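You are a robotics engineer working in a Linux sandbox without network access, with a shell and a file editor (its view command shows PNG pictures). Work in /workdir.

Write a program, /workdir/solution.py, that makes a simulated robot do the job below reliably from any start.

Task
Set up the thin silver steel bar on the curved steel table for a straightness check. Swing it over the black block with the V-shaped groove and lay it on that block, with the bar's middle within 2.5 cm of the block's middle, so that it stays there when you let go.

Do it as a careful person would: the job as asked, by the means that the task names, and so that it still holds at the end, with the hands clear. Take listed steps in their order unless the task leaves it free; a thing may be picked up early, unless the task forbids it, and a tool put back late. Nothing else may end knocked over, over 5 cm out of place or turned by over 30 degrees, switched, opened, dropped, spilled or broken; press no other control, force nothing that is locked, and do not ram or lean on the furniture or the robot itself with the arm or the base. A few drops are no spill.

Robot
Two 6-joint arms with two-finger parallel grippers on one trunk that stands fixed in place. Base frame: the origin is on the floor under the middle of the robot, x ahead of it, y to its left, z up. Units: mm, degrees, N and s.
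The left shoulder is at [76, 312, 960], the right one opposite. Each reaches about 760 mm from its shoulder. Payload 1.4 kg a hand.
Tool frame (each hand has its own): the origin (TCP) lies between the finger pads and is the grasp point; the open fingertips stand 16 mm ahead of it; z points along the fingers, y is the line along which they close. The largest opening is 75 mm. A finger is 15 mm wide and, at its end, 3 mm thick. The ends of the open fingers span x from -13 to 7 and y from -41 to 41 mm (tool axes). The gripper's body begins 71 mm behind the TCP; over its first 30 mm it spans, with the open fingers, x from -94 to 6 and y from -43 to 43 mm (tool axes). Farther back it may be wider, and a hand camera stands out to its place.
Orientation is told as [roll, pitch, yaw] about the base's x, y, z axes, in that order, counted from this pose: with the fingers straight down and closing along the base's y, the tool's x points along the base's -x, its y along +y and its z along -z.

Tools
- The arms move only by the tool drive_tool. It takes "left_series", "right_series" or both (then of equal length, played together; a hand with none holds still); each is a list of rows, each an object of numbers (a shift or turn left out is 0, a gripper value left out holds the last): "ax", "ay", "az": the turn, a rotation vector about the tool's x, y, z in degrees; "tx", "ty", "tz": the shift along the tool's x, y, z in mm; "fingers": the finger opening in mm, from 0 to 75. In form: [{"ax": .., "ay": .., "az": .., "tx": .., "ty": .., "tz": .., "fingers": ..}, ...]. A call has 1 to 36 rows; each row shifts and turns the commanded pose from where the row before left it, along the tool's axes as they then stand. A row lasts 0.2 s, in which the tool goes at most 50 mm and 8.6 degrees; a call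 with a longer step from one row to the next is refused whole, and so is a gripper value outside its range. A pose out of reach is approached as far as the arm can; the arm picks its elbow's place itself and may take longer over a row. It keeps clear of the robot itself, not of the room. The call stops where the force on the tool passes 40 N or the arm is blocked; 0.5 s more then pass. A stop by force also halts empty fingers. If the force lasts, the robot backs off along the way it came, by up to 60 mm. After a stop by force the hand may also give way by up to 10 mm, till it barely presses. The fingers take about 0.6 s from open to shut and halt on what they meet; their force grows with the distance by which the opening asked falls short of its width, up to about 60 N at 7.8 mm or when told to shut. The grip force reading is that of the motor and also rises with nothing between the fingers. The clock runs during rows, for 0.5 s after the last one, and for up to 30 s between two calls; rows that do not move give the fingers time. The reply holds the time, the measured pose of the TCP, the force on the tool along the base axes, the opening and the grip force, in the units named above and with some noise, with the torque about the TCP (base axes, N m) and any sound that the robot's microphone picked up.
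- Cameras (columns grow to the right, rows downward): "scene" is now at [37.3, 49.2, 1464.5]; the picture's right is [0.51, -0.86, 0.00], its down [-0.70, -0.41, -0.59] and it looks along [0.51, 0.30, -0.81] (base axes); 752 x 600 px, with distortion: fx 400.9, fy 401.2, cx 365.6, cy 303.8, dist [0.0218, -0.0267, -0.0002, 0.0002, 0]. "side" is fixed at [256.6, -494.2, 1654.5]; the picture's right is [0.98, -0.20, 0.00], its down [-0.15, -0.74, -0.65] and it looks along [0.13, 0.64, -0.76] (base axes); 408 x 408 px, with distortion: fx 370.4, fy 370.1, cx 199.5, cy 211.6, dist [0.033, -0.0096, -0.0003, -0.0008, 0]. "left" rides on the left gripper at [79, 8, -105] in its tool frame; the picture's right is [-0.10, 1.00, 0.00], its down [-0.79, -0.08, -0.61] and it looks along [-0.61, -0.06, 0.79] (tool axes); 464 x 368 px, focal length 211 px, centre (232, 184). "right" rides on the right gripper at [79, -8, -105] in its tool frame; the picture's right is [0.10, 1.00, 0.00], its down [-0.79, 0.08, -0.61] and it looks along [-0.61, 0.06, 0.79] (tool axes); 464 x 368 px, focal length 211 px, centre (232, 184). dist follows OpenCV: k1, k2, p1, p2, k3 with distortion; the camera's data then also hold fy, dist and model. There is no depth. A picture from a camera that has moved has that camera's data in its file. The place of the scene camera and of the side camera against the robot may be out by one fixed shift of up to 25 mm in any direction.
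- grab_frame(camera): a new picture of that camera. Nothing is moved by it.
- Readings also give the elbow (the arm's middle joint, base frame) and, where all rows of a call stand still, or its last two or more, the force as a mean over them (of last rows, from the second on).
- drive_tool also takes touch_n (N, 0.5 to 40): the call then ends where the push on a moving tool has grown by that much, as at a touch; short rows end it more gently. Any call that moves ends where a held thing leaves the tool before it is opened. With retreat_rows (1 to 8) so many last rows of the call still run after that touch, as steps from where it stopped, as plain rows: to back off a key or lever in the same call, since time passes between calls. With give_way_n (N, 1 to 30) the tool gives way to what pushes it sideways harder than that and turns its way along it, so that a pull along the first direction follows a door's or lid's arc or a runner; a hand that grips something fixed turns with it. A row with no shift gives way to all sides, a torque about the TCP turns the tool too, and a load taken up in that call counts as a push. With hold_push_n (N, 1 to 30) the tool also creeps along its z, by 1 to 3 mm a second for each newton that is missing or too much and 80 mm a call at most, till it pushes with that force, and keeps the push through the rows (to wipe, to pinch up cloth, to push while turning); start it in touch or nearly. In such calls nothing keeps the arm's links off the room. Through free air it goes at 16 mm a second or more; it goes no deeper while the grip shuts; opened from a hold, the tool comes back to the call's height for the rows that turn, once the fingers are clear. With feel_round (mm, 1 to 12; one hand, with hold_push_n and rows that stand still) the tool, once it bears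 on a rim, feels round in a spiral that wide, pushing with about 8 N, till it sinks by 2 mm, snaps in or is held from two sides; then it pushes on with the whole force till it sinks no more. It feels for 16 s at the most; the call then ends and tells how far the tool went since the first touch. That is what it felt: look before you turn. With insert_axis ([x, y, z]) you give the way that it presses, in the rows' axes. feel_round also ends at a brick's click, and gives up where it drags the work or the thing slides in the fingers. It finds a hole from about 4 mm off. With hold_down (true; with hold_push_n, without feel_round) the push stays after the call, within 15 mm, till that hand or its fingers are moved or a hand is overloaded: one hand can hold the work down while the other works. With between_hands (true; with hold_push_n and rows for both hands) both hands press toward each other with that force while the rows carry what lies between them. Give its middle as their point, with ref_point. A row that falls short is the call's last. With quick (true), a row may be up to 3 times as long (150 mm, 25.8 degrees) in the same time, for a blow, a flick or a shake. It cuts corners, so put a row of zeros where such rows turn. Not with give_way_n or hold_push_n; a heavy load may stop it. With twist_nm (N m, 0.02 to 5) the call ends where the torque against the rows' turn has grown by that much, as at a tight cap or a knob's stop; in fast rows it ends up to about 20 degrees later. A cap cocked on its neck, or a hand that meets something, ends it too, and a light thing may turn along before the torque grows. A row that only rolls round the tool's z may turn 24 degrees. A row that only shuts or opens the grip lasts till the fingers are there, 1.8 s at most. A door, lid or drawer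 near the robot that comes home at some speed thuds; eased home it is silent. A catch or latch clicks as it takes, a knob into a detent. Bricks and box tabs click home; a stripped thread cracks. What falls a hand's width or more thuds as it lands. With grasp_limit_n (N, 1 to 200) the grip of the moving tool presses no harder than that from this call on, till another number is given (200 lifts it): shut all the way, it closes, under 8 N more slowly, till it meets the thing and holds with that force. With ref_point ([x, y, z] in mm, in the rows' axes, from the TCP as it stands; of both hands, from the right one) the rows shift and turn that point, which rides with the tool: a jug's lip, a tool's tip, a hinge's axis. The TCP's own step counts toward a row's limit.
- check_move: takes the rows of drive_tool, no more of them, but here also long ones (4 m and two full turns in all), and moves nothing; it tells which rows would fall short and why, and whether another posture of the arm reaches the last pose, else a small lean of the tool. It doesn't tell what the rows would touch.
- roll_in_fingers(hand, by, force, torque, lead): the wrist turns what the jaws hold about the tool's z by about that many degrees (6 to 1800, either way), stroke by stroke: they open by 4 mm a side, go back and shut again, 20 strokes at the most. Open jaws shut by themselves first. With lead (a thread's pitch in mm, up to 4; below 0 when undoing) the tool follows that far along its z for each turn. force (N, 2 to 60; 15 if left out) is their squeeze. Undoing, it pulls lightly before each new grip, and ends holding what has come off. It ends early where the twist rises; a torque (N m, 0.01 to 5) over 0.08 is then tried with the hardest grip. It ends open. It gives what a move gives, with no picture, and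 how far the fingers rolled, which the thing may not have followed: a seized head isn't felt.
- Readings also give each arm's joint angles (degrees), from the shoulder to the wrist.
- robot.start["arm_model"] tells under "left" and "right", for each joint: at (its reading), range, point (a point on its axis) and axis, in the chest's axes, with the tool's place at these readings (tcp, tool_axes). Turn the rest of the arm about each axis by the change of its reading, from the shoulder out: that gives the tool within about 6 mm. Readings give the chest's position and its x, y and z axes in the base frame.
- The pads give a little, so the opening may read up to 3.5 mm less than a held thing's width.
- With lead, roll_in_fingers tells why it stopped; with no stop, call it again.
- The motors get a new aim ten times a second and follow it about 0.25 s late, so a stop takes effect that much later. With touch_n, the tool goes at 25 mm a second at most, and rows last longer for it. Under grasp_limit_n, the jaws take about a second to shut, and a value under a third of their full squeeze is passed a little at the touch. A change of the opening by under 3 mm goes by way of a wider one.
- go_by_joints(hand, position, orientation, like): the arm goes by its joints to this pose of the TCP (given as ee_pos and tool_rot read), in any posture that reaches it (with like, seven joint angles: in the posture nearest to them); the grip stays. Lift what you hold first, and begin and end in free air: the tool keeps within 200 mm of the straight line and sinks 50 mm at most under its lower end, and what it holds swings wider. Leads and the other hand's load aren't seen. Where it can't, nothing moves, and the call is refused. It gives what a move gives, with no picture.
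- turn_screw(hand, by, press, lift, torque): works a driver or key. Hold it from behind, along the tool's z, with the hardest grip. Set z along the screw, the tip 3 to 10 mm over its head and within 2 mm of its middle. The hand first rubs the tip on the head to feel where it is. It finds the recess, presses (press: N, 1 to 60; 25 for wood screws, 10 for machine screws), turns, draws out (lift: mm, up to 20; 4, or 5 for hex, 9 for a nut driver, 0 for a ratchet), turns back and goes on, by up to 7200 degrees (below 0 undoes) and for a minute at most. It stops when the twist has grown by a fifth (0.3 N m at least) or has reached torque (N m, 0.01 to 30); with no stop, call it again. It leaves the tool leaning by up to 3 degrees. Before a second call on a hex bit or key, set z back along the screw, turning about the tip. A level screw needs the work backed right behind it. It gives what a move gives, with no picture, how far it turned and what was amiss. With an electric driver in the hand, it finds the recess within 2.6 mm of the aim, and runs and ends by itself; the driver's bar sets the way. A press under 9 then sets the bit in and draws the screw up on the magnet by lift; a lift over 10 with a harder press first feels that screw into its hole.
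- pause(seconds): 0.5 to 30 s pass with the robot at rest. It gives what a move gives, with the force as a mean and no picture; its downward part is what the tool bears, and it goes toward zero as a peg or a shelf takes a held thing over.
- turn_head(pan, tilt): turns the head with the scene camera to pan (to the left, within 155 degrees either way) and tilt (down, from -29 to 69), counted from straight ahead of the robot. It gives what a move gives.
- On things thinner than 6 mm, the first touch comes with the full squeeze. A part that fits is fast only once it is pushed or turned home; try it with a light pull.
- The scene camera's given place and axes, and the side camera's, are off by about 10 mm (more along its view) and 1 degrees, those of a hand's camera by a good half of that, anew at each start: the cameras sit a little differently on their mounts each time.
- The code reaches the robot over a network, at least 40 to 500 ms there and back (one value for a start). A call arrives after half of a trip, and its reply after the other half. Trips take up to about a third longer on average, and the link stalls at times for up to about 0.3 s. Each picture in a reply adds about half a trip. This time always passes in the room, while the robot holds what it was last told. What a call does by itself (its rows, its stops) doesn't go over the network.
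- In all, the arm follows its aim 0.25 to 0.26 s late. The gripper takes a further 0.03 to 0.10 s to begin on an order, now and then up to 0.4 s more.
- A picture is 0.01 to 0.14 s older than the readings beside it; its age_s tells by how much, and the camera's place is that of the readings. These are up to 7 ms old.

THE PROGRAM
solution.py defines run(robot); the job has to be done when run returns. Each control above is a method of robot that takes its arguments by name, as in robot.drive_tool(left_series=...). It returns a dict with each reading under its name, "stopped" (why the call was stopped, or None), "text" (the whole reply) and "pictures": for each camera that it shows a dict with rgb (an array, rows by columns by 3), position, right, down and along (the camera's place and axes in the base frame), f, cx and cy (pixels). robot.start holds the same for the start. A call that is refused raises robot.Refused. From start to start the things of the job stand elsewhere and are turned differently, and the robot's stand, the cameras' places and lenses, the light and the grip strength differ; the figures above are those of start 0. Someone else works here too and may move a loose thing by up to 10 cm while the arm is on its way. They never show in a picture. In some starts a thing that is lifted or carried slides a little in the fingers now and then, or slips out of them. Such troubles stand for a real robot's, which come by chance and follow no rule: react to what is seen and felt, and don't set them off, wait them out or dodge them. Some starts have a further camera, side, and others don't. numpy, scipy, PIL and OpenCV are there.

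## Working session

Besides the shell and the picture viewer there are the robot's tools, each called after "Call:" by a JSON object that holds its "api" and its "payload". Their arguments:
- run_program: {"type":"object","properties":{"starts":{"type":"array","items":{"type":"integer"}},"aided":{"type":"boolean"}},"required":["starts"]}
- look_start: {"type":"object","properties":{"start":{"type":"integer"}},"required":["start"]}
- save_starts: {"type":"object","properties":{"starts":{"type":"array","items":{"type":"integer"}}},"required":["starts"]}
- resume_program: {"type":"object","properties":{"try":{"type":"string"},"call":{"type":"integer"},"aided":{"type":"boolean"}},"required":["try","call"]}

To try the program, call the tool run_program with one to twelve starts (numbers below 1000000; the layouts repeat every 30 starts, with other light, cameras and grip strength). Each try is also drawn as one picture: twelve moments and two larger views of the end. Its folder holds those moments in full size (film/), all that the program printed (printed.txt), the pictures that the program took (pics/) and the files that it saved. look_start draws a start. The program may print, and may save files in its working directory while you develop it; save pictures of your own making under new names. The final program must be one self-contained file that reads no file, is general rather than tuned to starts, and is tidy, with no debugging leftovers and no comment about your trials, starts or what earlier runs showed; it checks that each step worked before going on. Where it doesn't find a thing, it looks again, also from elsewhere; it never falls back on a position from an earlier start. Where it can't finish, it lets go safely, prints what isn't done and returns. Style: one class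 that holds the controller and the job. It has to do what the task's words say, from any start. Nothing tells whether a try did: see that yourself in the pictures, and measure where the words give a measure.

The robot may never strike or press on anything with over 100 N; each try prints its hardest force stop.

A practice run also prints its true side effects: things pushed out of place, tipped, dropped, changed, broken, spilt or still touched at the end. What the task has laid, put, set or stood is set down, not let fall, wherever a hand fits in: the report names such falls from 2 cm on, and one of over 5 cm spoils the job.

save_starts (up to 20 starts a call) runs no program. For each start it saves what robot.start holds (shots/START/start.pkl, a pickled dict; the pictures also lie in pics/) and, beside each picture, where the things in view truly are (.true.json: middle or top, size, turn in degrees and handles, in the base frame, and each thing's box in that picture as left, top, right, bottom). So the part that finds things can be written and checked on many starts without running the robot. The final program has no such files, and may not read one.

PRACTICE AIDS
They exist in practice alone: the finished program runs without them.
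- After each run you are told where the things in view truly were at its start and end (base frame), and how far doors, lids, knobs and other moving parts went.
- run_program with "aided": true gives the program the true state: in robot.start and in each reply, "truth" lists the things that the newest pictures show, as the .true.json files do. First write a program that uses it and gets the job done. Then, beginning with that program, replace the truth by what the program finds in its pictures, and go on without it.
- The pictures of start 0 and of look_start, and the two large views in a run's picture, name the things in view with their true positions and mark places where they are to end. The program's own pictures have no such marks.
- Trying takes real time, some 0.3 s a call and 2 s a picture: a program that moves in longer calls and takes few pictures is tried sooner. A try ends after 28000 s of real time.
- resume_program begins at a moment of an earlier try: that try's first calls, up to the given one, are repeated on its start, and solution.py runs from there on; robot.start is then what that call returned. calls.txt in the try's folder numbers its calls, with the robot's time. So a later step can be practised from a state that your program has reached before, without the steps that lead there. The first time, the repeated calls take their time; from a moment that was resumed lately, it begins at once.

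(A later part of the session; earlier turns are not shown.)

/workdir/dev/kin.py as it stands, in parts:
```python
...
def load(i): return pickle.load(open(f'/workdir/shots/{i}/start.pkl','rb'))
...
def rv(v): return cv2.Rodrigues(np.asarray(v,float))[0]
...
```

View /workdir/runs/002_start0/film.png

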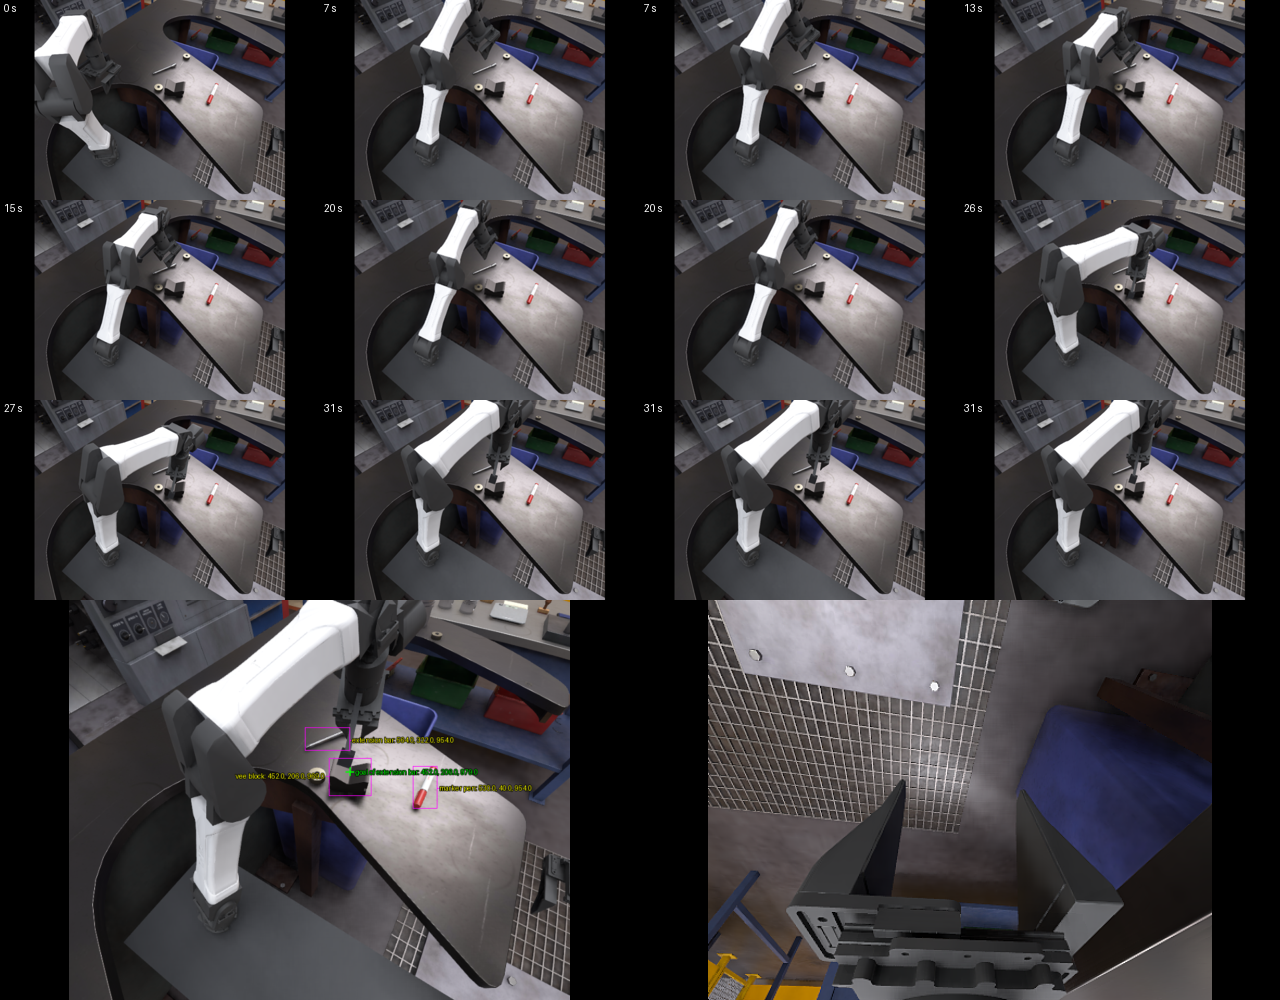

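```bash
cd /workdir; cat > dev/sheet.py <<'E'
import sys,glob,cv2,numpy as np
d=sys.argv[1]; pat=sys.argv[2] if len(sys.argv)>2 else 'left'; cols=int(sys.argv[3]) if len(sys.argv)>3 else 4
fs=sorted(glob.glob(f'{d}/pics/*_{pat}.png'))
t=[]
for f in fs:
    im=cv2.imread(f); cv2.putText(im,f.split('/')[-1][:3],(5,22),0,0.7,(0,255,255),2); t.append(im)
while len(t)%cols: t.append(np.zeros_like(t[0]))
cv2.imwrite('/workdir/dev/v.png',np.vstack([np.hstack(t[r:r+cols]) for r in range(0,len(t),cols)]))
E
python3 dev/sheet.py runs/002_start0
```

```text
(no output)
```

View /workdir/dev/v.png

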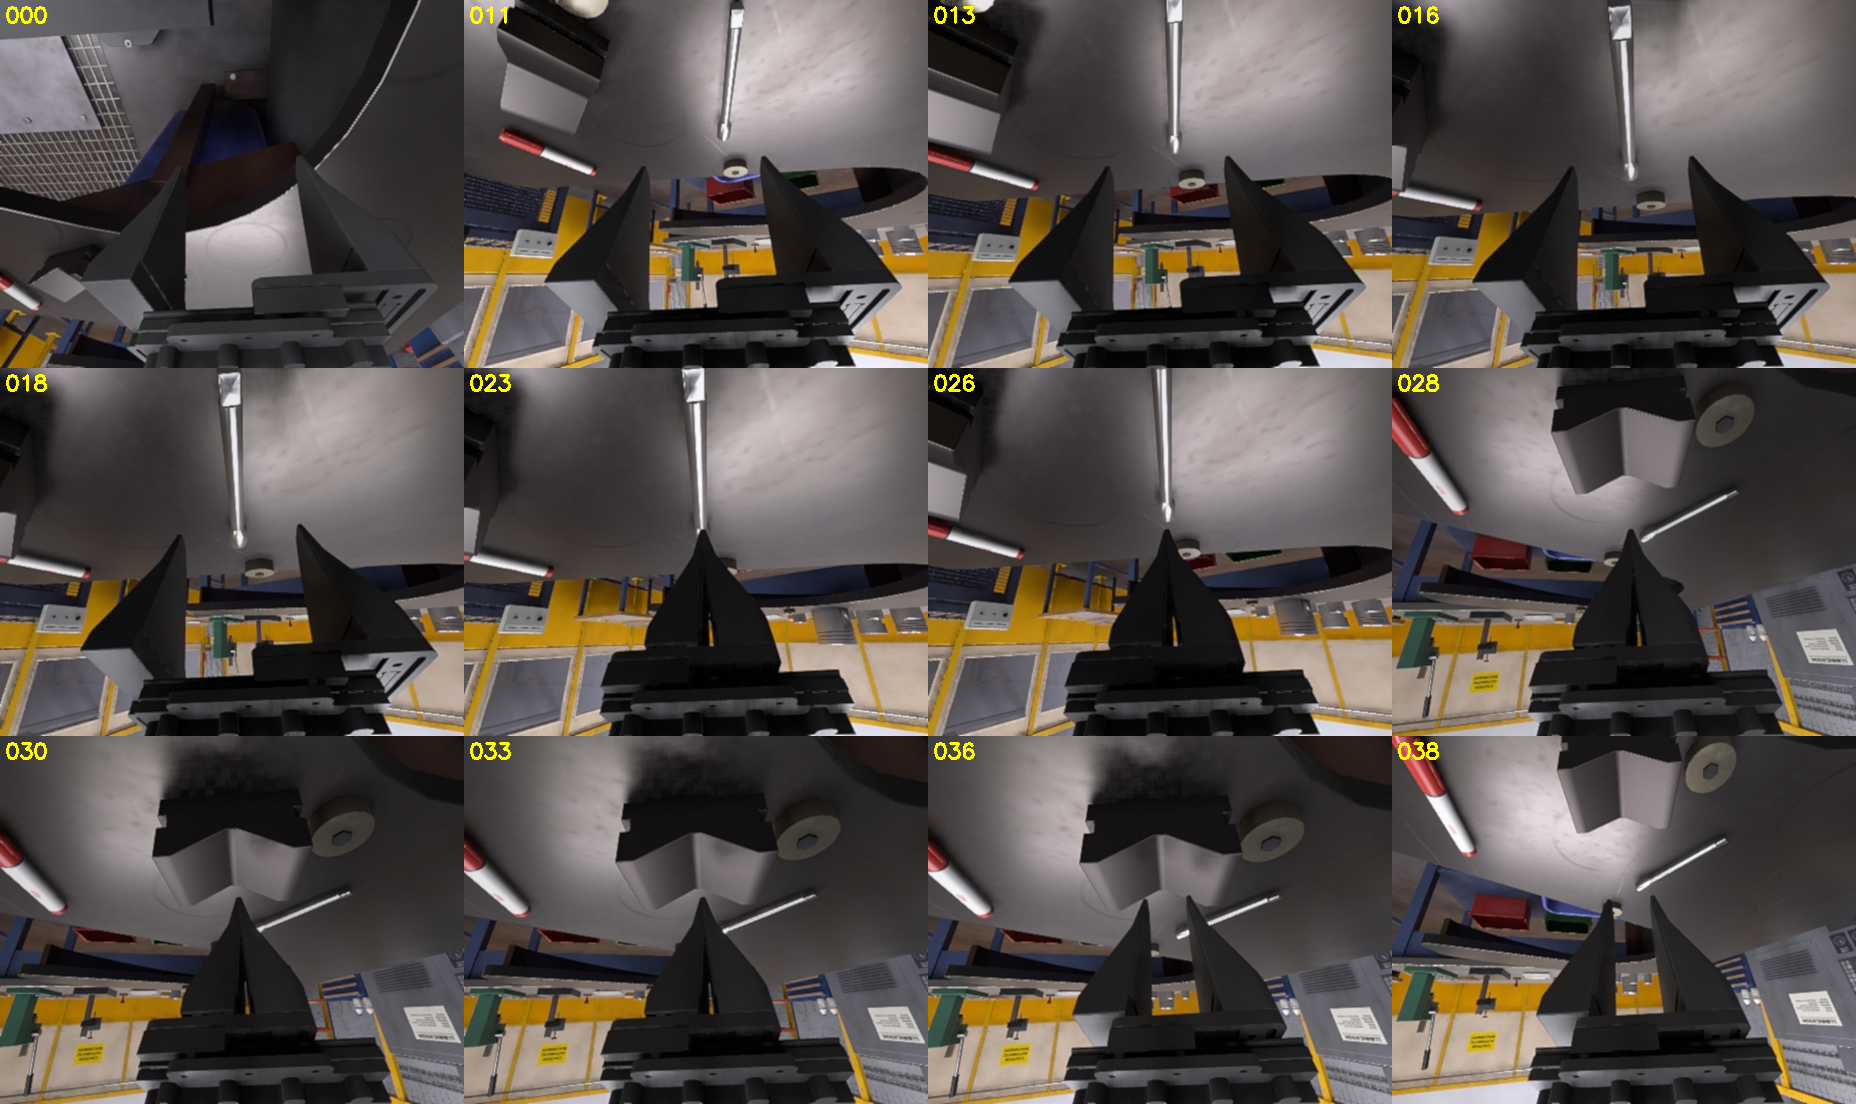

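```bash
cd /workdir; python3 -c "
import cv2,numpy as np
def g(im): return (255*(im/255.)**0.6).astype(np.uint8)
a=cv2.imread('runs/002_start0/pics/030_left.png')[30:200,130:390]
b=cv2.imread('runs/002_start0/pics/018_left.png')[0:200,170:320]
a=cv2.resize(g(a),None,fx=5,fy=5,interpolation=cv2.INTER_CUBIC);b=cv2.resize(b,None,fx=5,fy=5,interpolation=cv2.INTER_CUBIC)
o=np.zeros((1000,2050,3),np.uint8);o[:850,:1300]=a;o[:,1300:]=b
cv2.imwrite('dev/v.png',o)"
```

```text
(no output)
```

View /workdir/dev/v.png

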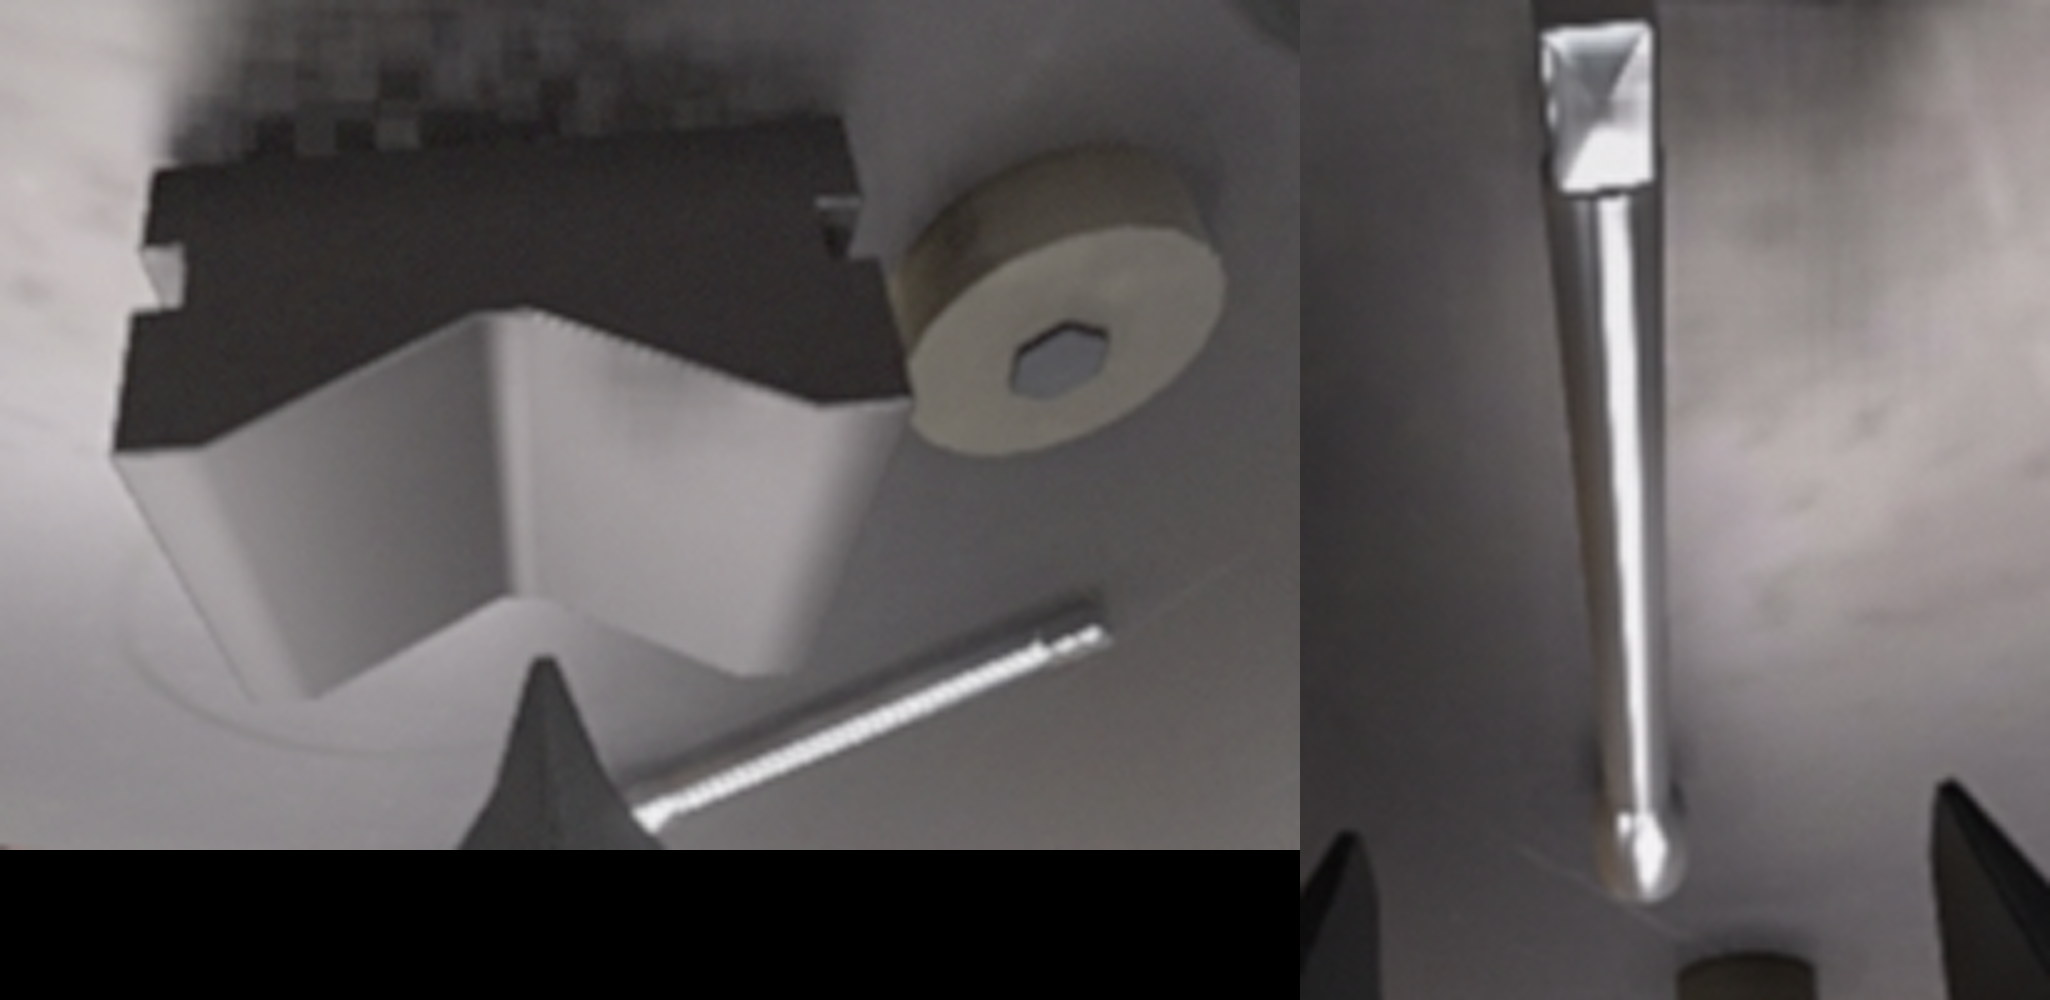

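```bash
cd /workdir; cat > dev/pnp.py <<'E'
import sys; sys.path.insert(0,'/workdir/dev')
from kin import *
from scipy.optimize import least_squares
c=json.load(open('runs/002_start0/pics/030_left.json'))
Rc=np.array([c['right'],c['down'],c['along']]).T;pc=np.array(c['position'])
uv=np.array([(155,172),(840,115),(113,453),(912,397),(203,446),(820,406),(478,314),(530,307),(255,703),(795,673),(315,698),(742,677),(505,597),(545,597),(140,248),(183,243),(183,308),(133,313)],float)
uv=(uv+.5)/5-.5+[130,30]
Rb=rv([0,0,np.radians(18)]);pb=np.array([452,206,945.])
def pts(a,b,h,s0,s1,sd):
    return np.array([(-30,-45,0),(-30,45,0),(-30,-45,48),(-30,45,48),(-30,-a,48),(-30,a,48),(-30,-b,h),(-30,b,h),(30,-45,48),(30,45,48),(30,-a,48),(30,a,48),(30,-b,h),(30,b,h),(-30,-45,s0),(-30,-sd,s0),(-30,-sd,s1),(-30,-45,s1)])@Rb.T+pb
def res(x):
    P=(pts(*x[6:])-pc-x[:3])@(rv(x[3:6])@Rc)
    return (c['f']*P[:,:2]/P[:,2:]+[c['cx']-.5,c['cy']-.5]-uv).ravel()
s=least_squares(res,np.r_[np.zeros(6),35,3,28,15,25,40])
print(s.x[:3],np.degrees(s.x[3:6]),s.x[6:],np.round(s.fun,1))
import pickle
log=pickle.load(open('runs/002_start0/log.pkl','rb'))
tcp=np.array([450.1,205.9,1023.7]);print('tcp shift',rv(s.x[3:6])@(tcp-pc)+pc+s.x[:3]-tcp)
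E
python3 dev/pnp.py
```

```text
[ 2.49302418 -6.03911371  0.72985783] [-0.99030202  1.59479906  2.05512737] [34.76836318  3.21490895 30.26629631 14.80170854 26.03019008 39.35338179] [-0.1 -0.5 -0.2  0.7 -0.1 -0.1  0.3  0.3 -0.2  0.1  0.1 -0.2 -0.5 -0.2
 -0.1  0.5 -0.1  0.1  1.7 -0.5  0.2  0.4 -0.4 -0.6 -0.4  0.1 -0.8 -0.4
  0.6 -0.1  0.8  0.3 -0.8  0.1  0.1 -0.2]
tcp shift [-0.18422591 -2.86690334 -3.02189225]
```

```bash
cd /workdir; cat > solution.py <<'E'
import numpy as np, cv2, pickle
from scipy.spatial.transform import Rotation as Rot
R0=np.diag([-1.,1,-1])
def rv(v): return cv2.Rodrigues(np.asarray(v,float))[0]
def grip(az,lean,roll): return rv([0,0,np.radians(az)])@rv([np.radians(roll),0,0])@rv([0,-np.radians(lean),0])@R0
def pose(r): return np.array(r['left_ee_pos'],float),Rot.from_euler('xyz',r['left_tool_rot'],degrees=True).as_matrix()@R0
def run(robot):
    log=[]
    st={'r':robot.start,'c':pose(robot.start)}
    def show(tag,r):
        st['r']=r; log.append((tag,r)); p,R=st['c']
        pp,RR=pose(r)
        ex=f"err {np.round(pp-p,1)} {np.round(np.degrees(cv2.Rodrigues(RR@R.T)[0].ravel()),1)}"
        print(tag,r['t'],pp,ex,r['left_wrist_force'],r['left_finger_gap'],r['left_finger_force'],(r['stopped'] or '')[:40],[k[:150] for k in r if not k.startswith(('left_','right_','chest','head','left joints','stopped')) and k not in('t','text','truth','pictures')])
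    def rows(p0,Ra,p,R,step=30,ang=6):
        w=cv2.Rodrigues(Ra.T@R)[0].ravel()
        n=int(max(1,np.ceil(np.linalg.norm(p-p0)/step),np.ceil(np.degrees(np.linalg.norm(w))/ang)))
        out=[]
        for k in range(n):
            t=(Ra@rv(w*k/n)).T@(p-p0)/n; a=np.degrees(w/n)
            out.append(dict(tx=t[0],ty=t[1],tz=t[2],ax=a[0],ay=a[1],az=a[2]))
        return out
    def move(tag,p,R,step=30,**kw):
        r=robot.drive_tool(left_series=rows(*st['c'],p,R,step),**kw); st['c']=(p,R); show(tag,r); return r
    def wait(n=1):
        for k in range(n): show('  pause',robot.pause(seconds=0.5))
    def pic(c='left'): log.append(('f',robot.grab_frame(camera=c)))
    T={t['name']:t for t in robot.start['truth']}
    b=np.array(T['extension bar']['centre']); v=np.array(T['vee block']['centre'])
    R=grip(-30,35,0); d=np.array([.866,-.5,0])
    move('over',b-60*d+[0,0,110],R); wait(3); pic()
    move('over2',b+[0,0,60],R); wait(3);pic()
    for k in range(4): move('step',b+[0,0,55-5*k],R)
    wait(2);pic()
    for k in range(3): move('stepup',b+[0,0,45+5*k],R)
    for k in range(14): move('step',b+[0,0,50-4*k],R)
    wait(2);pic();pic('scene')
    move('up',b+[0,0,30],R); wait(2)
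    r=robot.drive_tool(left_series=[{}]*10,hold_push_n=3,insert_axis=list(R.T@[0,0,-1.])); show('push',r); print(r['text'])
    wait(3);pic()
    r=robot.drive_tool(left_series=[{'fingers':0}]); show('shut',r); wait(1)
    pic()
    st['c']=pose(st['r'])
    move('lift',st['c'][0]+[0,0,80],R,step=15);wait(2)
    pic()
    az=T['vee block']['yaw']+90; az=(az+110)%180-110
    R=grip(az,35,0)
    move('overblock',v+[0,0,75],R);wait(2)
    pic()
    move('overblock',v+[0,0,45],R);wait(2)
    pic()
    r=robot.drive_tool(left_series=[{}]*10,hold_push_n=3,insert_axis=list(R.T@[0,0,-1.])); show('push',r)
    wait(2);pic();pic('scene')
    r=robot.drive_tool(left_series=[{'fingers':22}]); show('open',r); wait(1)
    pic()
    st['c']=pose(st['r'])
    move('lift',st['c'][0]+[0,0,70],R,step=15)
    pic();pic('scene')
    pickle.dump(log,open('log.pkl','wb'))
E
```

```text
(no output)
```

Call:
{"api": "run_program", "payload": {"starts": [0,11], "aided": true}}

```text
start 0: the program ran to its end; ended at 78 s after 72 calls; force stops 0; side effects: none; picture: runs/003_start0/film.png
truly, at the start (base frame, mm): extension bar middle [564.0, 322.0, 954.0], turned 150.0 degrees; vee block middle [452.0, 206.0, 969.0], turned -72.0 degrees; marker pen middle [530.0, 40.0, 954.0], turned -180.0 degrees
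truly, at the end (base frame, mm): extension bar middle [454.0, 206.0, 983.0], turned -161.0 degrees; vee block middle [452.0, 206.0, 969.0], turned -72.0 degrees; marker pen middle [530.0, 40.0, 954.0], turned -180.0 degrees
]
right_wrist_torque: [-0.02, 0.01, 0.03]
right_finger_gap: 74.9
right_finger_force: 0.1
right_joint angles: [0.2, 26.8, 0.0, 93.3, 60.0, 89.6, -0.2]
right_elbow: [200.3, -301.4, 1198.2]
left joints allow a turn about the tool's z of: [80.0, -150.0]
chest position: [-0.1, -0.0, 960.0]
chest axes: [[1.0, 0.0, 0.0002], [0.0, 1.0, 0.0001], [-0.0002, -0.0001, 1.0]]
head pan, tilt: [30.6, 54.0]
  pause 46.0 [563.  321.8 965.2] err [ -1.   -0.2 -18.8] [ 0.  -0.9 -0.2] [3.8, 1.1, 5.9] 74.7 0.1  []
  pause 47.2 [563.  321.8 965.2] err [ -1.   -0.2 -18.8] [ 0.  -0.9 -0.2] [3.7, 1.4, 5.0] 74.7 0.1  []
  pause 48.5 [562.9 321.8 965.2] err [ -1.1  -0.2 -18.8] [ 0.  -0.9 -0.2] [2.6, 0.9, 5.1] 74.7 0.1  []
shut 50.2 [564.8 323.5 964.4] err [  0.8   1.5 -19.6] [ 0.4 -1.3 -0. ] [4.4, 0.7, 4.5] 10.1 59.9  []
  pause 51.4 [564.8 323.5 964.4] err [  0.8   1.5 -19.6] [ 0.4 -1.3 -0. ] [3.3, 1.9, 4.8] 10.1 60.1  []
lift 54.0 [ 562.6  323.1 1035.8] err [-2.2 -0.4 -8.6] [ 0.   1.5 -0.1] [4.5, 1.2, 1.6] 10.1 59.9  []
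  pause 55.2 [ 562.6  323.6 1035.6] err [-2.2  0.1 -8.8] [-0.   1.5 -0. ] [-1.5, -0.8, -1.0] 10.1 60.4  []
  pause 56.5 [ 562.6  323.5 1035.6] err [-2.2  0.  -8.8] [-0.   1.5 -0. ] [-1.8, -0.6, -0.6] 10.1 59.9  []
overblock 59.2 [ 452.3  205.4 1030.6] err [  0.3  -0.6 -13.4] [-0.1  2.3 -0.5] [5.5, -1.2, 2.7] 10.1 59.8  []
  pause 60.5 [ 452.2  205.3 1030.5] err [  0.2  -0.7 -13.5] [-0.1  2.3 -0.5] [4.1, -0.7, 0.8] 10.1 60.2  []
  pause 61.7 [ 452.2  205.3 1030.5] err [  0.2  -0.7 -13.5] [-0.1  2.3 -0.5] [4.0, -0.8, 0.9] 10.1 60.0  []
overblock 63.1 [ 449.9  205.5 1001.7] err [ -2.1  -0.5 -12.3] [-0.1  2.4 -0.5] [5.2, -2.3, 2.4] 10.1 59.8  []
  pause 64.3 [ 449.7  205.5 1001.3] err [ -2.3  -0.5 -12.7] [-0.1  2.5 -0.6] [4.3, -0.6, 0.8] 10.1 59.9  []
  pause 65.6 [ 449.6  205.5 1001.3] err [ -2.4  -0.5 -12.7] [-0.1  2.5 -0.6] [4.2, -1.4, 0.7] 10.1 59.8  []
push 68.7 [452.6 204.3 998.4] err [  0.6  -1.7 -15.6] [-0.9  0.8 -0.3] [2.9, -2.0, 4.2] 10.1 59.9  []
  pause 69.9 [452.6 204.3 998.4] err [  0.6  -1.7 -15.6] [-0.9  0.8 -0.3] [3.8, -0.8, 4.4] 10.1 59.9  []
  pause 71.2 [452.6 204.3 998.4] err [  0.6  -1.7 -15.6] [-0.9  0.8 -0.3] [3.9, -0.9, 3.7] 10.1 60.1  []
open 73.5 [ 453.4  204.5 1001.7] err [  1.4  -1.5 -12.3] [-0.9  0.2 -0.3] [-0.4, -0.3, 0.7] 22.0 0.0  []
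  pause 74.7 [ 453.4  204.5 1001.7] err [  1.4  -1.5 -12.3] [-0.9  0.2 -0.3] [-0.2, 0.2, 1.1] 22.0 0.0  []
lift 76.8 [ 450.6  205.8 1064.9] err [-2.8  1.3 -6.8] [ 0.1  0.5 -0. ] [-5.3, 2.9, -3.4] 22.0 0.0  []

start 11: the program ran to its end; ended at 93 s after 72 calls; force stops 0; side effects: none; picture: runs/003_start11/film.png
truly, at the start (base frame, mm): extension bar middle [565.0, 362.0, 954.0], turned 150.0 degrees; vee block middle [481.0, 182.0, 969.0], turned 72.0 degrees; marker pen middle [480.0, -93.0, 954.0], turned -180.0 degrees
truly, at the end (base frame, mm): extension bar middle [524.0, 294.0, 952.0], turned 144.0 degrees; vee block middle [481.0, 182.0, 969.0], turned 72.0 degrees; marker pen middle [480.0, -93.0, 954.0], turned -180.0 degrees

right_mean force: [-0.07, 0.05, 0.15]
right_wrist_torque: [-0.01, 0.0, -0.01]
right_finger_gap: 74.8
right_finger_force: 0.1
right_joint angles: [-0.3, 26.8, 0.0, 93.4, 60.1, 89.5, -0.3]
right_elbow: [201.1, -303.3, 1197.5]
left joints allow a turn about the tool's z of: [80.0, -160.0]
chest position: [-0.2, 0.1, 960.0]
chest axes: [[1.0, 0.0, 0.0001], [0.0, 1.0, 0.0], [-0.0001, 0.0, 1.0]]
head pan, tilt: [38.8, 51.7]
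  pause 55.0 [564.8 361.8 955.2] err [ -0.2  -0.2 -28.8] [-0.2 -0.1 -0.4] [5.5, 2.2, 3.0] 75.0 0.0  []
  pause 56.5 [564.8 361.8 955.2] err [ -0.2  -0.2 -28.8] [-0.2 -0.1 -0.4] [4.9, 2.2, 3.3] 75.0 0.1  []
  pause 57.9 [564.8 361.8 955.2] err [ -0.2  -0.2 -28.8] [-0.2 -0.1 -0.4] [5.5, 1.7, 2.6] 75.0 0.1  []
shut 60.2 [565.  361.9 953.7] err [  0.   -0.1 -30.3] [-0.1 -0.1 -0. ] [4.2, 1.3, 1.0] 0.0 39.7  []
  pause 61.6 [564.9 361.9 953.6] err [ -0.1  -0.1 -30.4] [-0.1 -0.1 -0. ] [3.1, 1.2, 0.8] 0.0 39.5  []
lift 64.5 [ 562.9  362.3 1034.5] err [-2.   0.4  0.9] [-0.  -0.   0.1] [-11.1, -2.6, -6.4] 0.0 40.0  []
  pause 66.0 [ 563.7  361.6 1036.9] err [-1.2 -0.3  3.3] [ 0.1 -0.4 -0. ] [-2.5, -0.6, -0.8] 0.0 39.5  []
  pause 67.3 [ 563.7  361.6 1036.9] err [-1.2 -0.3  3.3] [ 0.1 -0.4 -0. ] [-2.0, -0.3, -1.0] 0.0 39.5  []
overblock 70.3 [ 478.2  182.2 1034. ] err [ -2.8   0.2 -10. ] [ 0.4  1.7 -0.4] [-2.5, 1.2, -5.1] 0.0 39.6  []
  pause 71.8 [ 478.3  182.4 1034.2] err [-2.7  0.4 -9.8] [ 0.4  1.7 -0.3] [-2.4, 1.7, -4.4] 0.0 39.3  []
  pause 73.3 [ 478.4  182.4 1034.4] err [-2.6  0.4 -9.6] [ 0.3  1.6 -0.3] [-2.2, 0.2, -4.0] 0.0 39.7  []
overblock 75.0 [ 482.4  182.1 1012.8] err [ 1.4  0.1 -1.2] [-0.   0.4 -0.2] [5.3, -1.8, 2.9] 0.0 39.4  []
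  pause 76.4 [ 482.3  182.1 1012.6] err [ 1.3  0.1 -1.4] [-0.   0.4 -0.2] [4.4, -1.6, 2.6] 0.0 39.7  []
  pause 77.9 [ 482.3  182.2 1012.6] err [ 1.3  0.2 -1.4] [-0.   0.4 -0.2] [3.9, -0.9, 1.0] 0.0 39.3  []
push 81.5 [481.2 182.5 982.3] err [  0.2   0.5 -31.7] [-0.   0.5 -0.2] [4.2, -0.1, 1.4] 0.0 39.9  []
  pause 83.0 [481.1 182.5 982.3] err [  0.1   0.5 -31.7] [-0.   0.5 -0.2] [2.9, -0.5, 1.6] 0.0 39.9  []
  pause 84.5 [481.1 182.5 982.3] err [  0.1   0.5 -31.7] [-0.   0.5 -0.2] [3.1, -0.1, 1.6] 0.0 39.5  []
open 87.2 [484.5 184.9 985.8] err [  3.5   2.9 -28.2] [ 0.8 -0.6  0.3] [1.1, -0.2, 2.0] 21.9 0.1  []
  pause 88.7 [484.5 184.9 985.8] err [  3.5   2.9 -28.2] [ 0.8 -0.6  0.3] [3.1, 0.0, 1.5] 21.9 0.0  []
lift 91.3 [ 480.9  183.2 1055.4] err [-3.6 -1.7 -0.4] [-0.3 -0.  -0.3] [-5.4, 1.6, -4.2] 21.9 0.0  []
```

```bash
cd /workdir; for s in 0 11; do grep -v -E '^(left_|right_|chest|head|t:|left j)' runs/003_start$s/printed.txt | head -44 | cut -c1-130; done; python3 dev/sheet.py runs/003_start0; cp dev/v.png dev/v0.png;  python3 dev/sheet.py runs/003_start11
```

```text
over 2.7 [ 506.6  353.8 1064.3] err [-5.4  1.8  0.3] [0.1 0.3 0.5] [-3.4, -1.0, -1.8] 74.8 0.1  []
  pause 4.0 [ 506.7  353.7 1064.4] err [-5.3  1.7  0.4] [0.1 0.3 0.5] [-4.7, -1.9, -3.6] 74.8 0.1  []
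  pause 5.2 [ 506.7  353.7 1064.4] err [-5.3  1.7  0.4] [0.1 0.3 0.5] [-4.7, -0.7, -2.5] 74.8 0.0  []
  pause 6.5 [ 506.8  353.6 1064.4] err [-5.2  1.6  0.4] [0.1 0.3 0.5] [-4.9, -1.5, -2.1] 74.8 0.1  []
over2 8.2 [ 560.5  323.2 1016.6] err [-3.5  1.2  2.6] [-0.1 -0.2 -0.3] [-11.1, -0.7, -5.6] 74.8 0.0  []
  pause 9.4 [ 560.5  323.1 1016.7] err [-3.5  1.1  2.7] [-0.  -0.2 -0.3] [-6.2, -0.8, -3.3] 74.8 0.1  []
  pause 10.7 [ 560.5  323.1 1016.8] err [-3.5  1.1  2.8] [-0.  -0.2 -0.3] [-6.5, -0.2, -3.2] 74.8 0.0  []
  pause 11.9 [ 560.6  323.1 1016.8] err [-3.4  1.1  2.8] [-0.  -0.2 -0.3] [-5.9, -1.2, -1.7] 74.8 0.0  []
step 13.3 [ 562.9  323.2 1013.4] err [-1.1  1.2  4.4] [-0.  -0.6 -0.3] [1.3, 2.1, 3.4] 74.8 0.0  []
step 14.2 [ 563.   323.3 1005.3] err [-1.   1.3  1.3] [-0.1 -0.1 -0.3] [3.2, 1.2, 0.8] 74.8 0.0  []
step 15.2 [563.  322.6 996.6] err [-1.   0.6 -2.4] [-0.1  0.3 -0.4] [4.2, 1.0, 2.0] 74.8 0.0  []
step 16.1 [563.5 322.9 989.9] err [-0.5  0.9 -4.1] [-0.1  0.4 -0.3] [4.9, 1.2, 1.7] 74.8 0.1  []
  pause 17.4 [563.4 322.9 989.9] err [-0.6  0.9 -4.1] [-0.1  0.4 -0.3] [5.0, 0.8, 2.2] 74.8 0.1  []
  pause 18.6 [563.4 322.8 989.9] err [-0.6  0.8 -4.1] [-0.1  0.4 -0.3] [4.2, 0.6, 2.7] 74.8 0.2  []
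stepup 19.9 [564.3 322.7 995.2] err [ 0.3  0.7 -3.8] [-0.1  0.1 -0.3] [-4.4, -0.6, -2.9] 74.8 0.1  []
stepup 20.9 [ 564.5  322.4 1002.3] err [ 0.5  0.4 -1.7] [-0.1 -0.3 -0.3] [1.0, 1.2, -0.7] 74.8 0.0  []
stepup 21.8 [ 564.8  322.8 1012.5] err [0.8 0.8 3.5] [ 0.1 -0.9 -0.4] [-5.7, -0.3, -2.4] 74.8 0.1  []
step 22.8 [ 564.3  322.3 1007.6] err [0.3 0.3 3.6] [-0.  -0.6 -0.3] [2.8, 1.1, 1.6] 74.8 0.0  []
step 23.7 [ 563.9  322.1 1001.1] err [-0.1  0.1  1.1] [-0.1 -0.1 -0.3] [3.0, 0.8, 1.9] 74.8 0.1  []
step 24.7 [564.  322.5 994.5] err [ 0.   0.5 -1.5] [-0.1  0.1 -0.4] [4.3, 1.5, 2.6] 74.8 0.0  []
step 25.6 [563.7 322.1 987.3] err [-0.3  0.1 -4.7] [-0.2  0.6 -0.4] [5.9, 2.0, 1.3] 74.8 0.0  []
step 26.6 [563.9 322.1 983.1] err [-0.1  0.1 -4.9] [-0.2  0.7 -0.3] [5.6, 1.3, 0.8] 74.8 0.0  []
step 27.5 [563.1 322.2 978.4] err [-0.9  0.2 -5.6] [-0.2  0.7 -0.3] [6.8, 2.7, 2.2] 74.8 0.1  []
step 28.5 [564.  321.9 974.9] err [ 0.  -0.1 -5.1] [-0.2  0.6 -0.4] [10.2, 2.1, 2.6] 74.8 0.1  []
step 29.4 [564.2 321.8 971.5] err [ 0.2 -0.2 -4.5] [-0.2  0.6 -0.4] [6.9, 1.4, 2.4] 74.8 0.0  []
step 30.4 [563.5 322.3 966.9] err [-0.5  0.3 -5.1] [-0.1  0.6 -0.3] [9.7, 1.6, 3.7] 74.8 0.1  []
step 31.3 [563.4 322.  966.2] err [-0.6  0.  -1.8] [-0.1  0.3 -0.4] [2.5, 0.6, 1.2] 74.7 0.1  []
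step 32.3 [563.3 322.1 965.8] err [-0.7  0.1  1.8] [-0.1 -0.1 -0.3] [4.6, 1.2, 4.9] 74.7 0.0  []
step 33.2 [563.1 322.1 965.6] err [-0.9  0.1  5.6] [-0.  -0.3 -0.3] [4.2, 1.0, 4.9] 74.7 0.1  []
step 34.2 [563.3 322.1 965.3] err [-0.7  0.1  9.3] [-0.1 -0.4 -0.2] [5.4, 1.0, 6.6] 74.8 0.0  []
step 35.1 [563.2 321.7 964.9] err [-0.8 -0.3 12.9] [ 0.  -0.9 -0.2] [3.8, 1.7, 7.1] 74.7 0.1  []
  pause 36.4 [563.2 321.8 964.8] err [-0.8 -0.2 12.8] [ 0.  -1.1 -0.2] [2.5, 0.8, 6.1] 74.7 0.0  []
  pause 37.6 [563.1 321.8 964.8] err [-0.9 -0.2 12.8] [ 0.  -1.1 -0.2] [2.4, 0.9, 6.8] 74.7 0.0  []
up 39.5 [562.1 322.  987.9] err [-1.9  0.   3.9] [-0.1 -0.9 -0.2] [-6.4, -1.7, -2.7] 74.8 0.1  []
  pause 40.7 [562.1 321.9 988. ] err [-1.9 -0.1  4. ] [-0.1 -0.9 -0.2] [-6.4, -0.9, -2.2] 74.8 0.0  []
  pause 42.0 [562.2 321.9 988. ] err [-1.8 -0.1  4. ] [-0.1 -0.9 -0.2] [-5.1, -1.3, -1.1] 74.8 0.0  []
push 44.8 [563.  321.8 965.1] err [ -1.   -0.2 -18.9] [ 0.  -0.9 -0.2] [4.2, 1.1, 6.1] 74.7 0.0  []
  pause 46.0 [563.  321.8 965.2] err [ -1.   -0.2 -18.8] [ 0.  -0.9 -0.2] [3.8, 1.1, 5.9] 74.7 0.1  []
  pause 47.2 [563.  321.8 965.2] err [ -1.   -0.2 -18.8] [ 0.  -0.9 -0.2] [3.7, 1.4, 5.0] 74.7 0.1  []
  pause 48.5 [562.9 321.8 965.2] err [ -1.1  -0.2 -18.8] [ 0.  -0.9 -0.2] [2.6, 0.9, 5.1] 74.7 0.1  []
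shut 50.2 [564.8 323.5 964.4] err [  0.8   1.5 -19.6] [ 0.4 -1.3 -0. ] [4.4, 0.7, 4.5] 10.1 59.9  []
  pause 51.4 [564.8 323.5 964.4] err [  0.8   1.5 -19.6] [ 0.4 -1.3 -0. ] [3.3, 1.9, 4.8] 10.1 60.1  []
lift 54.0 [ 562.6  323.1 1035.8] err [-2.2 -0.4 -8.6] [ 0.   1.5 -0.1] [4.5, 1.2, 1.6] 10.1 59.9  []
  pause 55.2 [ 562.6  323.6 1035.6] err [-2.2  0.1 -8.8] [-0.   1.5 -0. ] [-1.5, -0.8, -1.0] 10.1 60.4  []
over 2.9 [ 511.8  392.9 1065.5] err [-1.2  0.9  1.5] [0.1 0.3 0.4] [5.8, 1.9, 5.1] 75.0 0.0  []
  pause 4.3 [ 511.7  392.8 1065.1] err [-1.3  0.8  1.1] [0.1 0.3 0.5] [1.4, 0.7, 1.0] 75.0 0.0  []
  pause 5.8 [ 511.7  392.8 1065.1] err [-1.3  0.8  1.1] [0.1 0.3 0.5] [0.9, 0.3, 0.6] 75.0 0.2  []
  pause 7.3 [ 511.7  392.7 1065. ] err [-1.3  0.7  1. ] [0.1 0.3 0.5] [1.3, 0.4, 1.3] 75.0 0.1  []
over2 9.5 [ 563.3  362.3 1021.3] err [-1.7  0.3  7.3] [-0.  -0.6 -0.3] [-5.2, -1.7, -1.8] 75.0 0.0  []
  pause 11.0 [ 563.3  362.1 1021.3] err [-1.7  0.1  7.3] [-0.  -0.6 -0.4] [-0.7, 0.7, 0.8] 75.0 0.1  []
  pause 12.4 [ 563.3  362.1 1021.2] err [-1.7  0.1  7.2] [-0.  -0.6 -0.4] [-1.1, 0.7, 1.7] 75.0 0.1  []
  pause 13.8 [ 563.3  362.  1021.1] err [-1.7  0.   7.1] [-0.  -0.6 -0.4] [-0.9, 0.8, 1.3] 75.0 0.0  []
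step 15.6 [ 564.8  362.4 1014.3] err [-0.2  0.4  5.3] [-0.  -0.6 -0.4] [-5.0, -0.8, -1.1] 75.0 0.1  []
step 16.7 [ 565.   362.4 1008. ] err [0.  0.4 4. ] [-0.1 -0.3 -0.4] [6.3, 2.7, 4.7] 75.0 0.1  []
step 17.9 [564.9 362.4 999.3] err [-0.1  0.4  0.3] [-0.1  0.1 -0.4] [-3.9, -0.3, -0.8] 75.0 0.0  []
step 19.0 [565.3 363.  994.5] err [0.3 1.  0.5] [-0.2 -0.  -0.4] [3.4, 1.1, 2.1] 75.0 0.2  []
  pause 20.5 [565.3 363.  994.4] err [0.3 1.  0.4] [-0.2 -0.  -0.4] [2.5, 1.6, 2.0] 75.0 0.1  []
  pause 21.9 [565.2 363.  994.4] err [0.2 1.  0.4] [-0.1  0.1 -0.4] [2.5, 1.9, 1.2] 75.0 0.0  []
stepup 23.7 [564.7 362.7 995.6] err [-0.3  0.7 -3.4] [-0.2  0.3 -0.4] [-5.0, -1.3, -3.9] 75.0 0.1  []
stepup 24.9 [ 565.1  362.6 1003.6] err [ 0.1  0.6 -0.4] [-0.2 -0.1 -0.5] [-6.9, -1.3, -5.5] 75.0 0.0  []
stepup 26.1 [ 565.3  362.5 1009.7] err [0.3 0.5 0.7] [-0.1 -0.4 -0.4] [-3.8, -0.7, -2.8] 75.0 0.0  []
step 27.3 [ 565.8  362.4 1007.9] err [0.8 0.4 3.9] [-0.1 -0.5 -0.4] [1.9, 0.2, 2.1] 75.0 0.1  []
step 28.5 [ 565.1  362.5 1001.6] err [0.1 0.5 1.6] [-0.2 -0.1 -0.4] [3.3, 1.0, 2.5] 75.0 0.1  []
step 29.7 [564.9 362.3 995.4] err [-0.1  0.3 -0.6] [-0.2  0.1 -0.4] [5.8, 2.5, 2.3] 75.0 0.1  []
step 30.8 [565.3 362.2 990.5] err [ 0.3  0.2 -1.5] [-0.2  0.1 -0.4] [4.0, 2.3, 2.0] 75.0 0.0  []
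step 32.0 [565.7 362.6 986. ] err [ 0.7  0.6 -2. ] [-0.2  0.2 -0.4] [10.1, 2.4, 4.0] 75.0 0.1  []
step 33.1 [564.4 362.  978.8] err [-0.6  0.  -5.2] [-0.3  0.6 -0.4] [5.4, 1.4, 1.8] 75.0 0.1  []
step 34.2 [565.4 362.1 976.6] err [ 0.4  0.1 -3.4] [-0.2  0.5 -0.4] [9.0, 2.7, 3.1] 75.0 0.1  []
step 35.3 [565.5 362.  971.9] err [ 0.5  0.  -4.1] [-0.3  0.5 -0.4] [2.1, 1.9, 1.2] 75.0 0.0  []
step 36.5 [565.6 362.5 968.4] err [ 0.6  0.5 -3.6] [-0.3  0.5 -0.3] [5.5, 1.2, 1.6] 75.0 0.0  []
step 37.7 [565.7 362.1 963.6] err [ 0.7  0.1 -4.4] [-0.3  0.5 -0.3] [6.5, 1.4, 2.0] 75.0 0.1  []
step 38.8 [565.6 363.3 959.6] err [ 0.6  1.3 -4.4] [-0.3  0.5 -0.2] [10.9, 2.1, 2.4] 75.0 0.2  []
step 40.0 [564.9 362.5 955.2] err [-0.1  0.5 -4.8] [-0.3  0.5 -0.3] [7.2, 1.4, 1.7] 75.0 0.1  []
step 41.2 [564.9 362.3 955.1] err [-0.1  0.3 -0.9] [-0.2  0.3 -0.3] [6.6, 1.9, 3.5] 75.0 0.1  []
step 42.4 [564.9 361.9 954.9] err [-0.1 -0.1  2.9] [-0.2  0.1 -0.4] [7.1, 2.7, 4.7] 75.0 0.0  []
  pause 43.8 [564.9 362.  955. ] err [-0.1  0.   3. ] [-0.2  0.1 -0.4] [7.1, 3.2, 4.3] 75.0 0.1  []
  pause 45.2 [564.9 362.  955. ] err [-0.1  0.   3. ] [-0.2  0.1 -0.4] [7.1, 2.7, 4.6] 75.0 0.0  []
up 47.8 [563.9 361.4 979.8] err [-1.1 -0.6 -4.2] [-0.2  0.3 -0.3] [-3.1, -0.7, -3.5] 75.0 0.1  []
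  pause 49.2 [564.  361.5 979.8] err [-1.  -0.5 -4.2] [-0.2  0.3 -0.3] [-2.5, -0.5, -2.4] 75.0 0.1  []
  pause 50.7 [564.  361.5 979.9] err [-1.  -0.5 -4.1] [-0.2  0.3 -0.3] [-2.9, 0.0, -2.5] 75.0 0.0  []
push 53.6 [564.8 361.8 955.4] err [ -0.2  -0.2 -28.6] [-0.2 -0.1 -0.4] [8.0, 3.2, 4.6] 75.0 0.0  []
  pause 55.0 [564.8 361.8 955.2] err [ -0.2  -0.2 -28.8] [-0.2 -0.1 -0.4] [5.5, 2.2, 3.0] 75.0 0.0  []
  pause 56.5 [564.8 361.8 955.2] err [ -0.2  -0.2 -28.8] [-0.2 -0.1 -0.4] [4.9, 2.2, 3.3] 75.0 0.1  []
  pause 57.9 [564.8 361.8 955.2] err [ -0.2  -0.2 -28.8] [-0.2 -0.1 -0.4] [5.5, 1.7, 2.6] 75.0 0.1  []
shut 60.2 [565.  361.9 953.7] err [  0.   -0.1 -30.3] [-0.1 -0.1 -0. ] [4.2, 1.3, 1.0] 0.0 39.7  []
  pause 61.6 [564.9 361.9 953.6] err [ -0.1  -0.1 -30.4] [-0.1 -0.1 -0. ] [3.1, 1.2, 0.8] 0.0 39.5  []
lift 64.5 [ 562.9  362.3 1034.5] err [-2.   0.4  0.9] [-0.  -0.   0.1] [-11.1, -2.6, -6.4] 0.0 40.0  []
  pause 66.0 [ 563.7  361.6 1036.9] err [-1.2 -0.3  3.3] [ 0.1 -0.4 -0. ] [-2.5, -0.6, -0.8] 0.0 39.5  []
```

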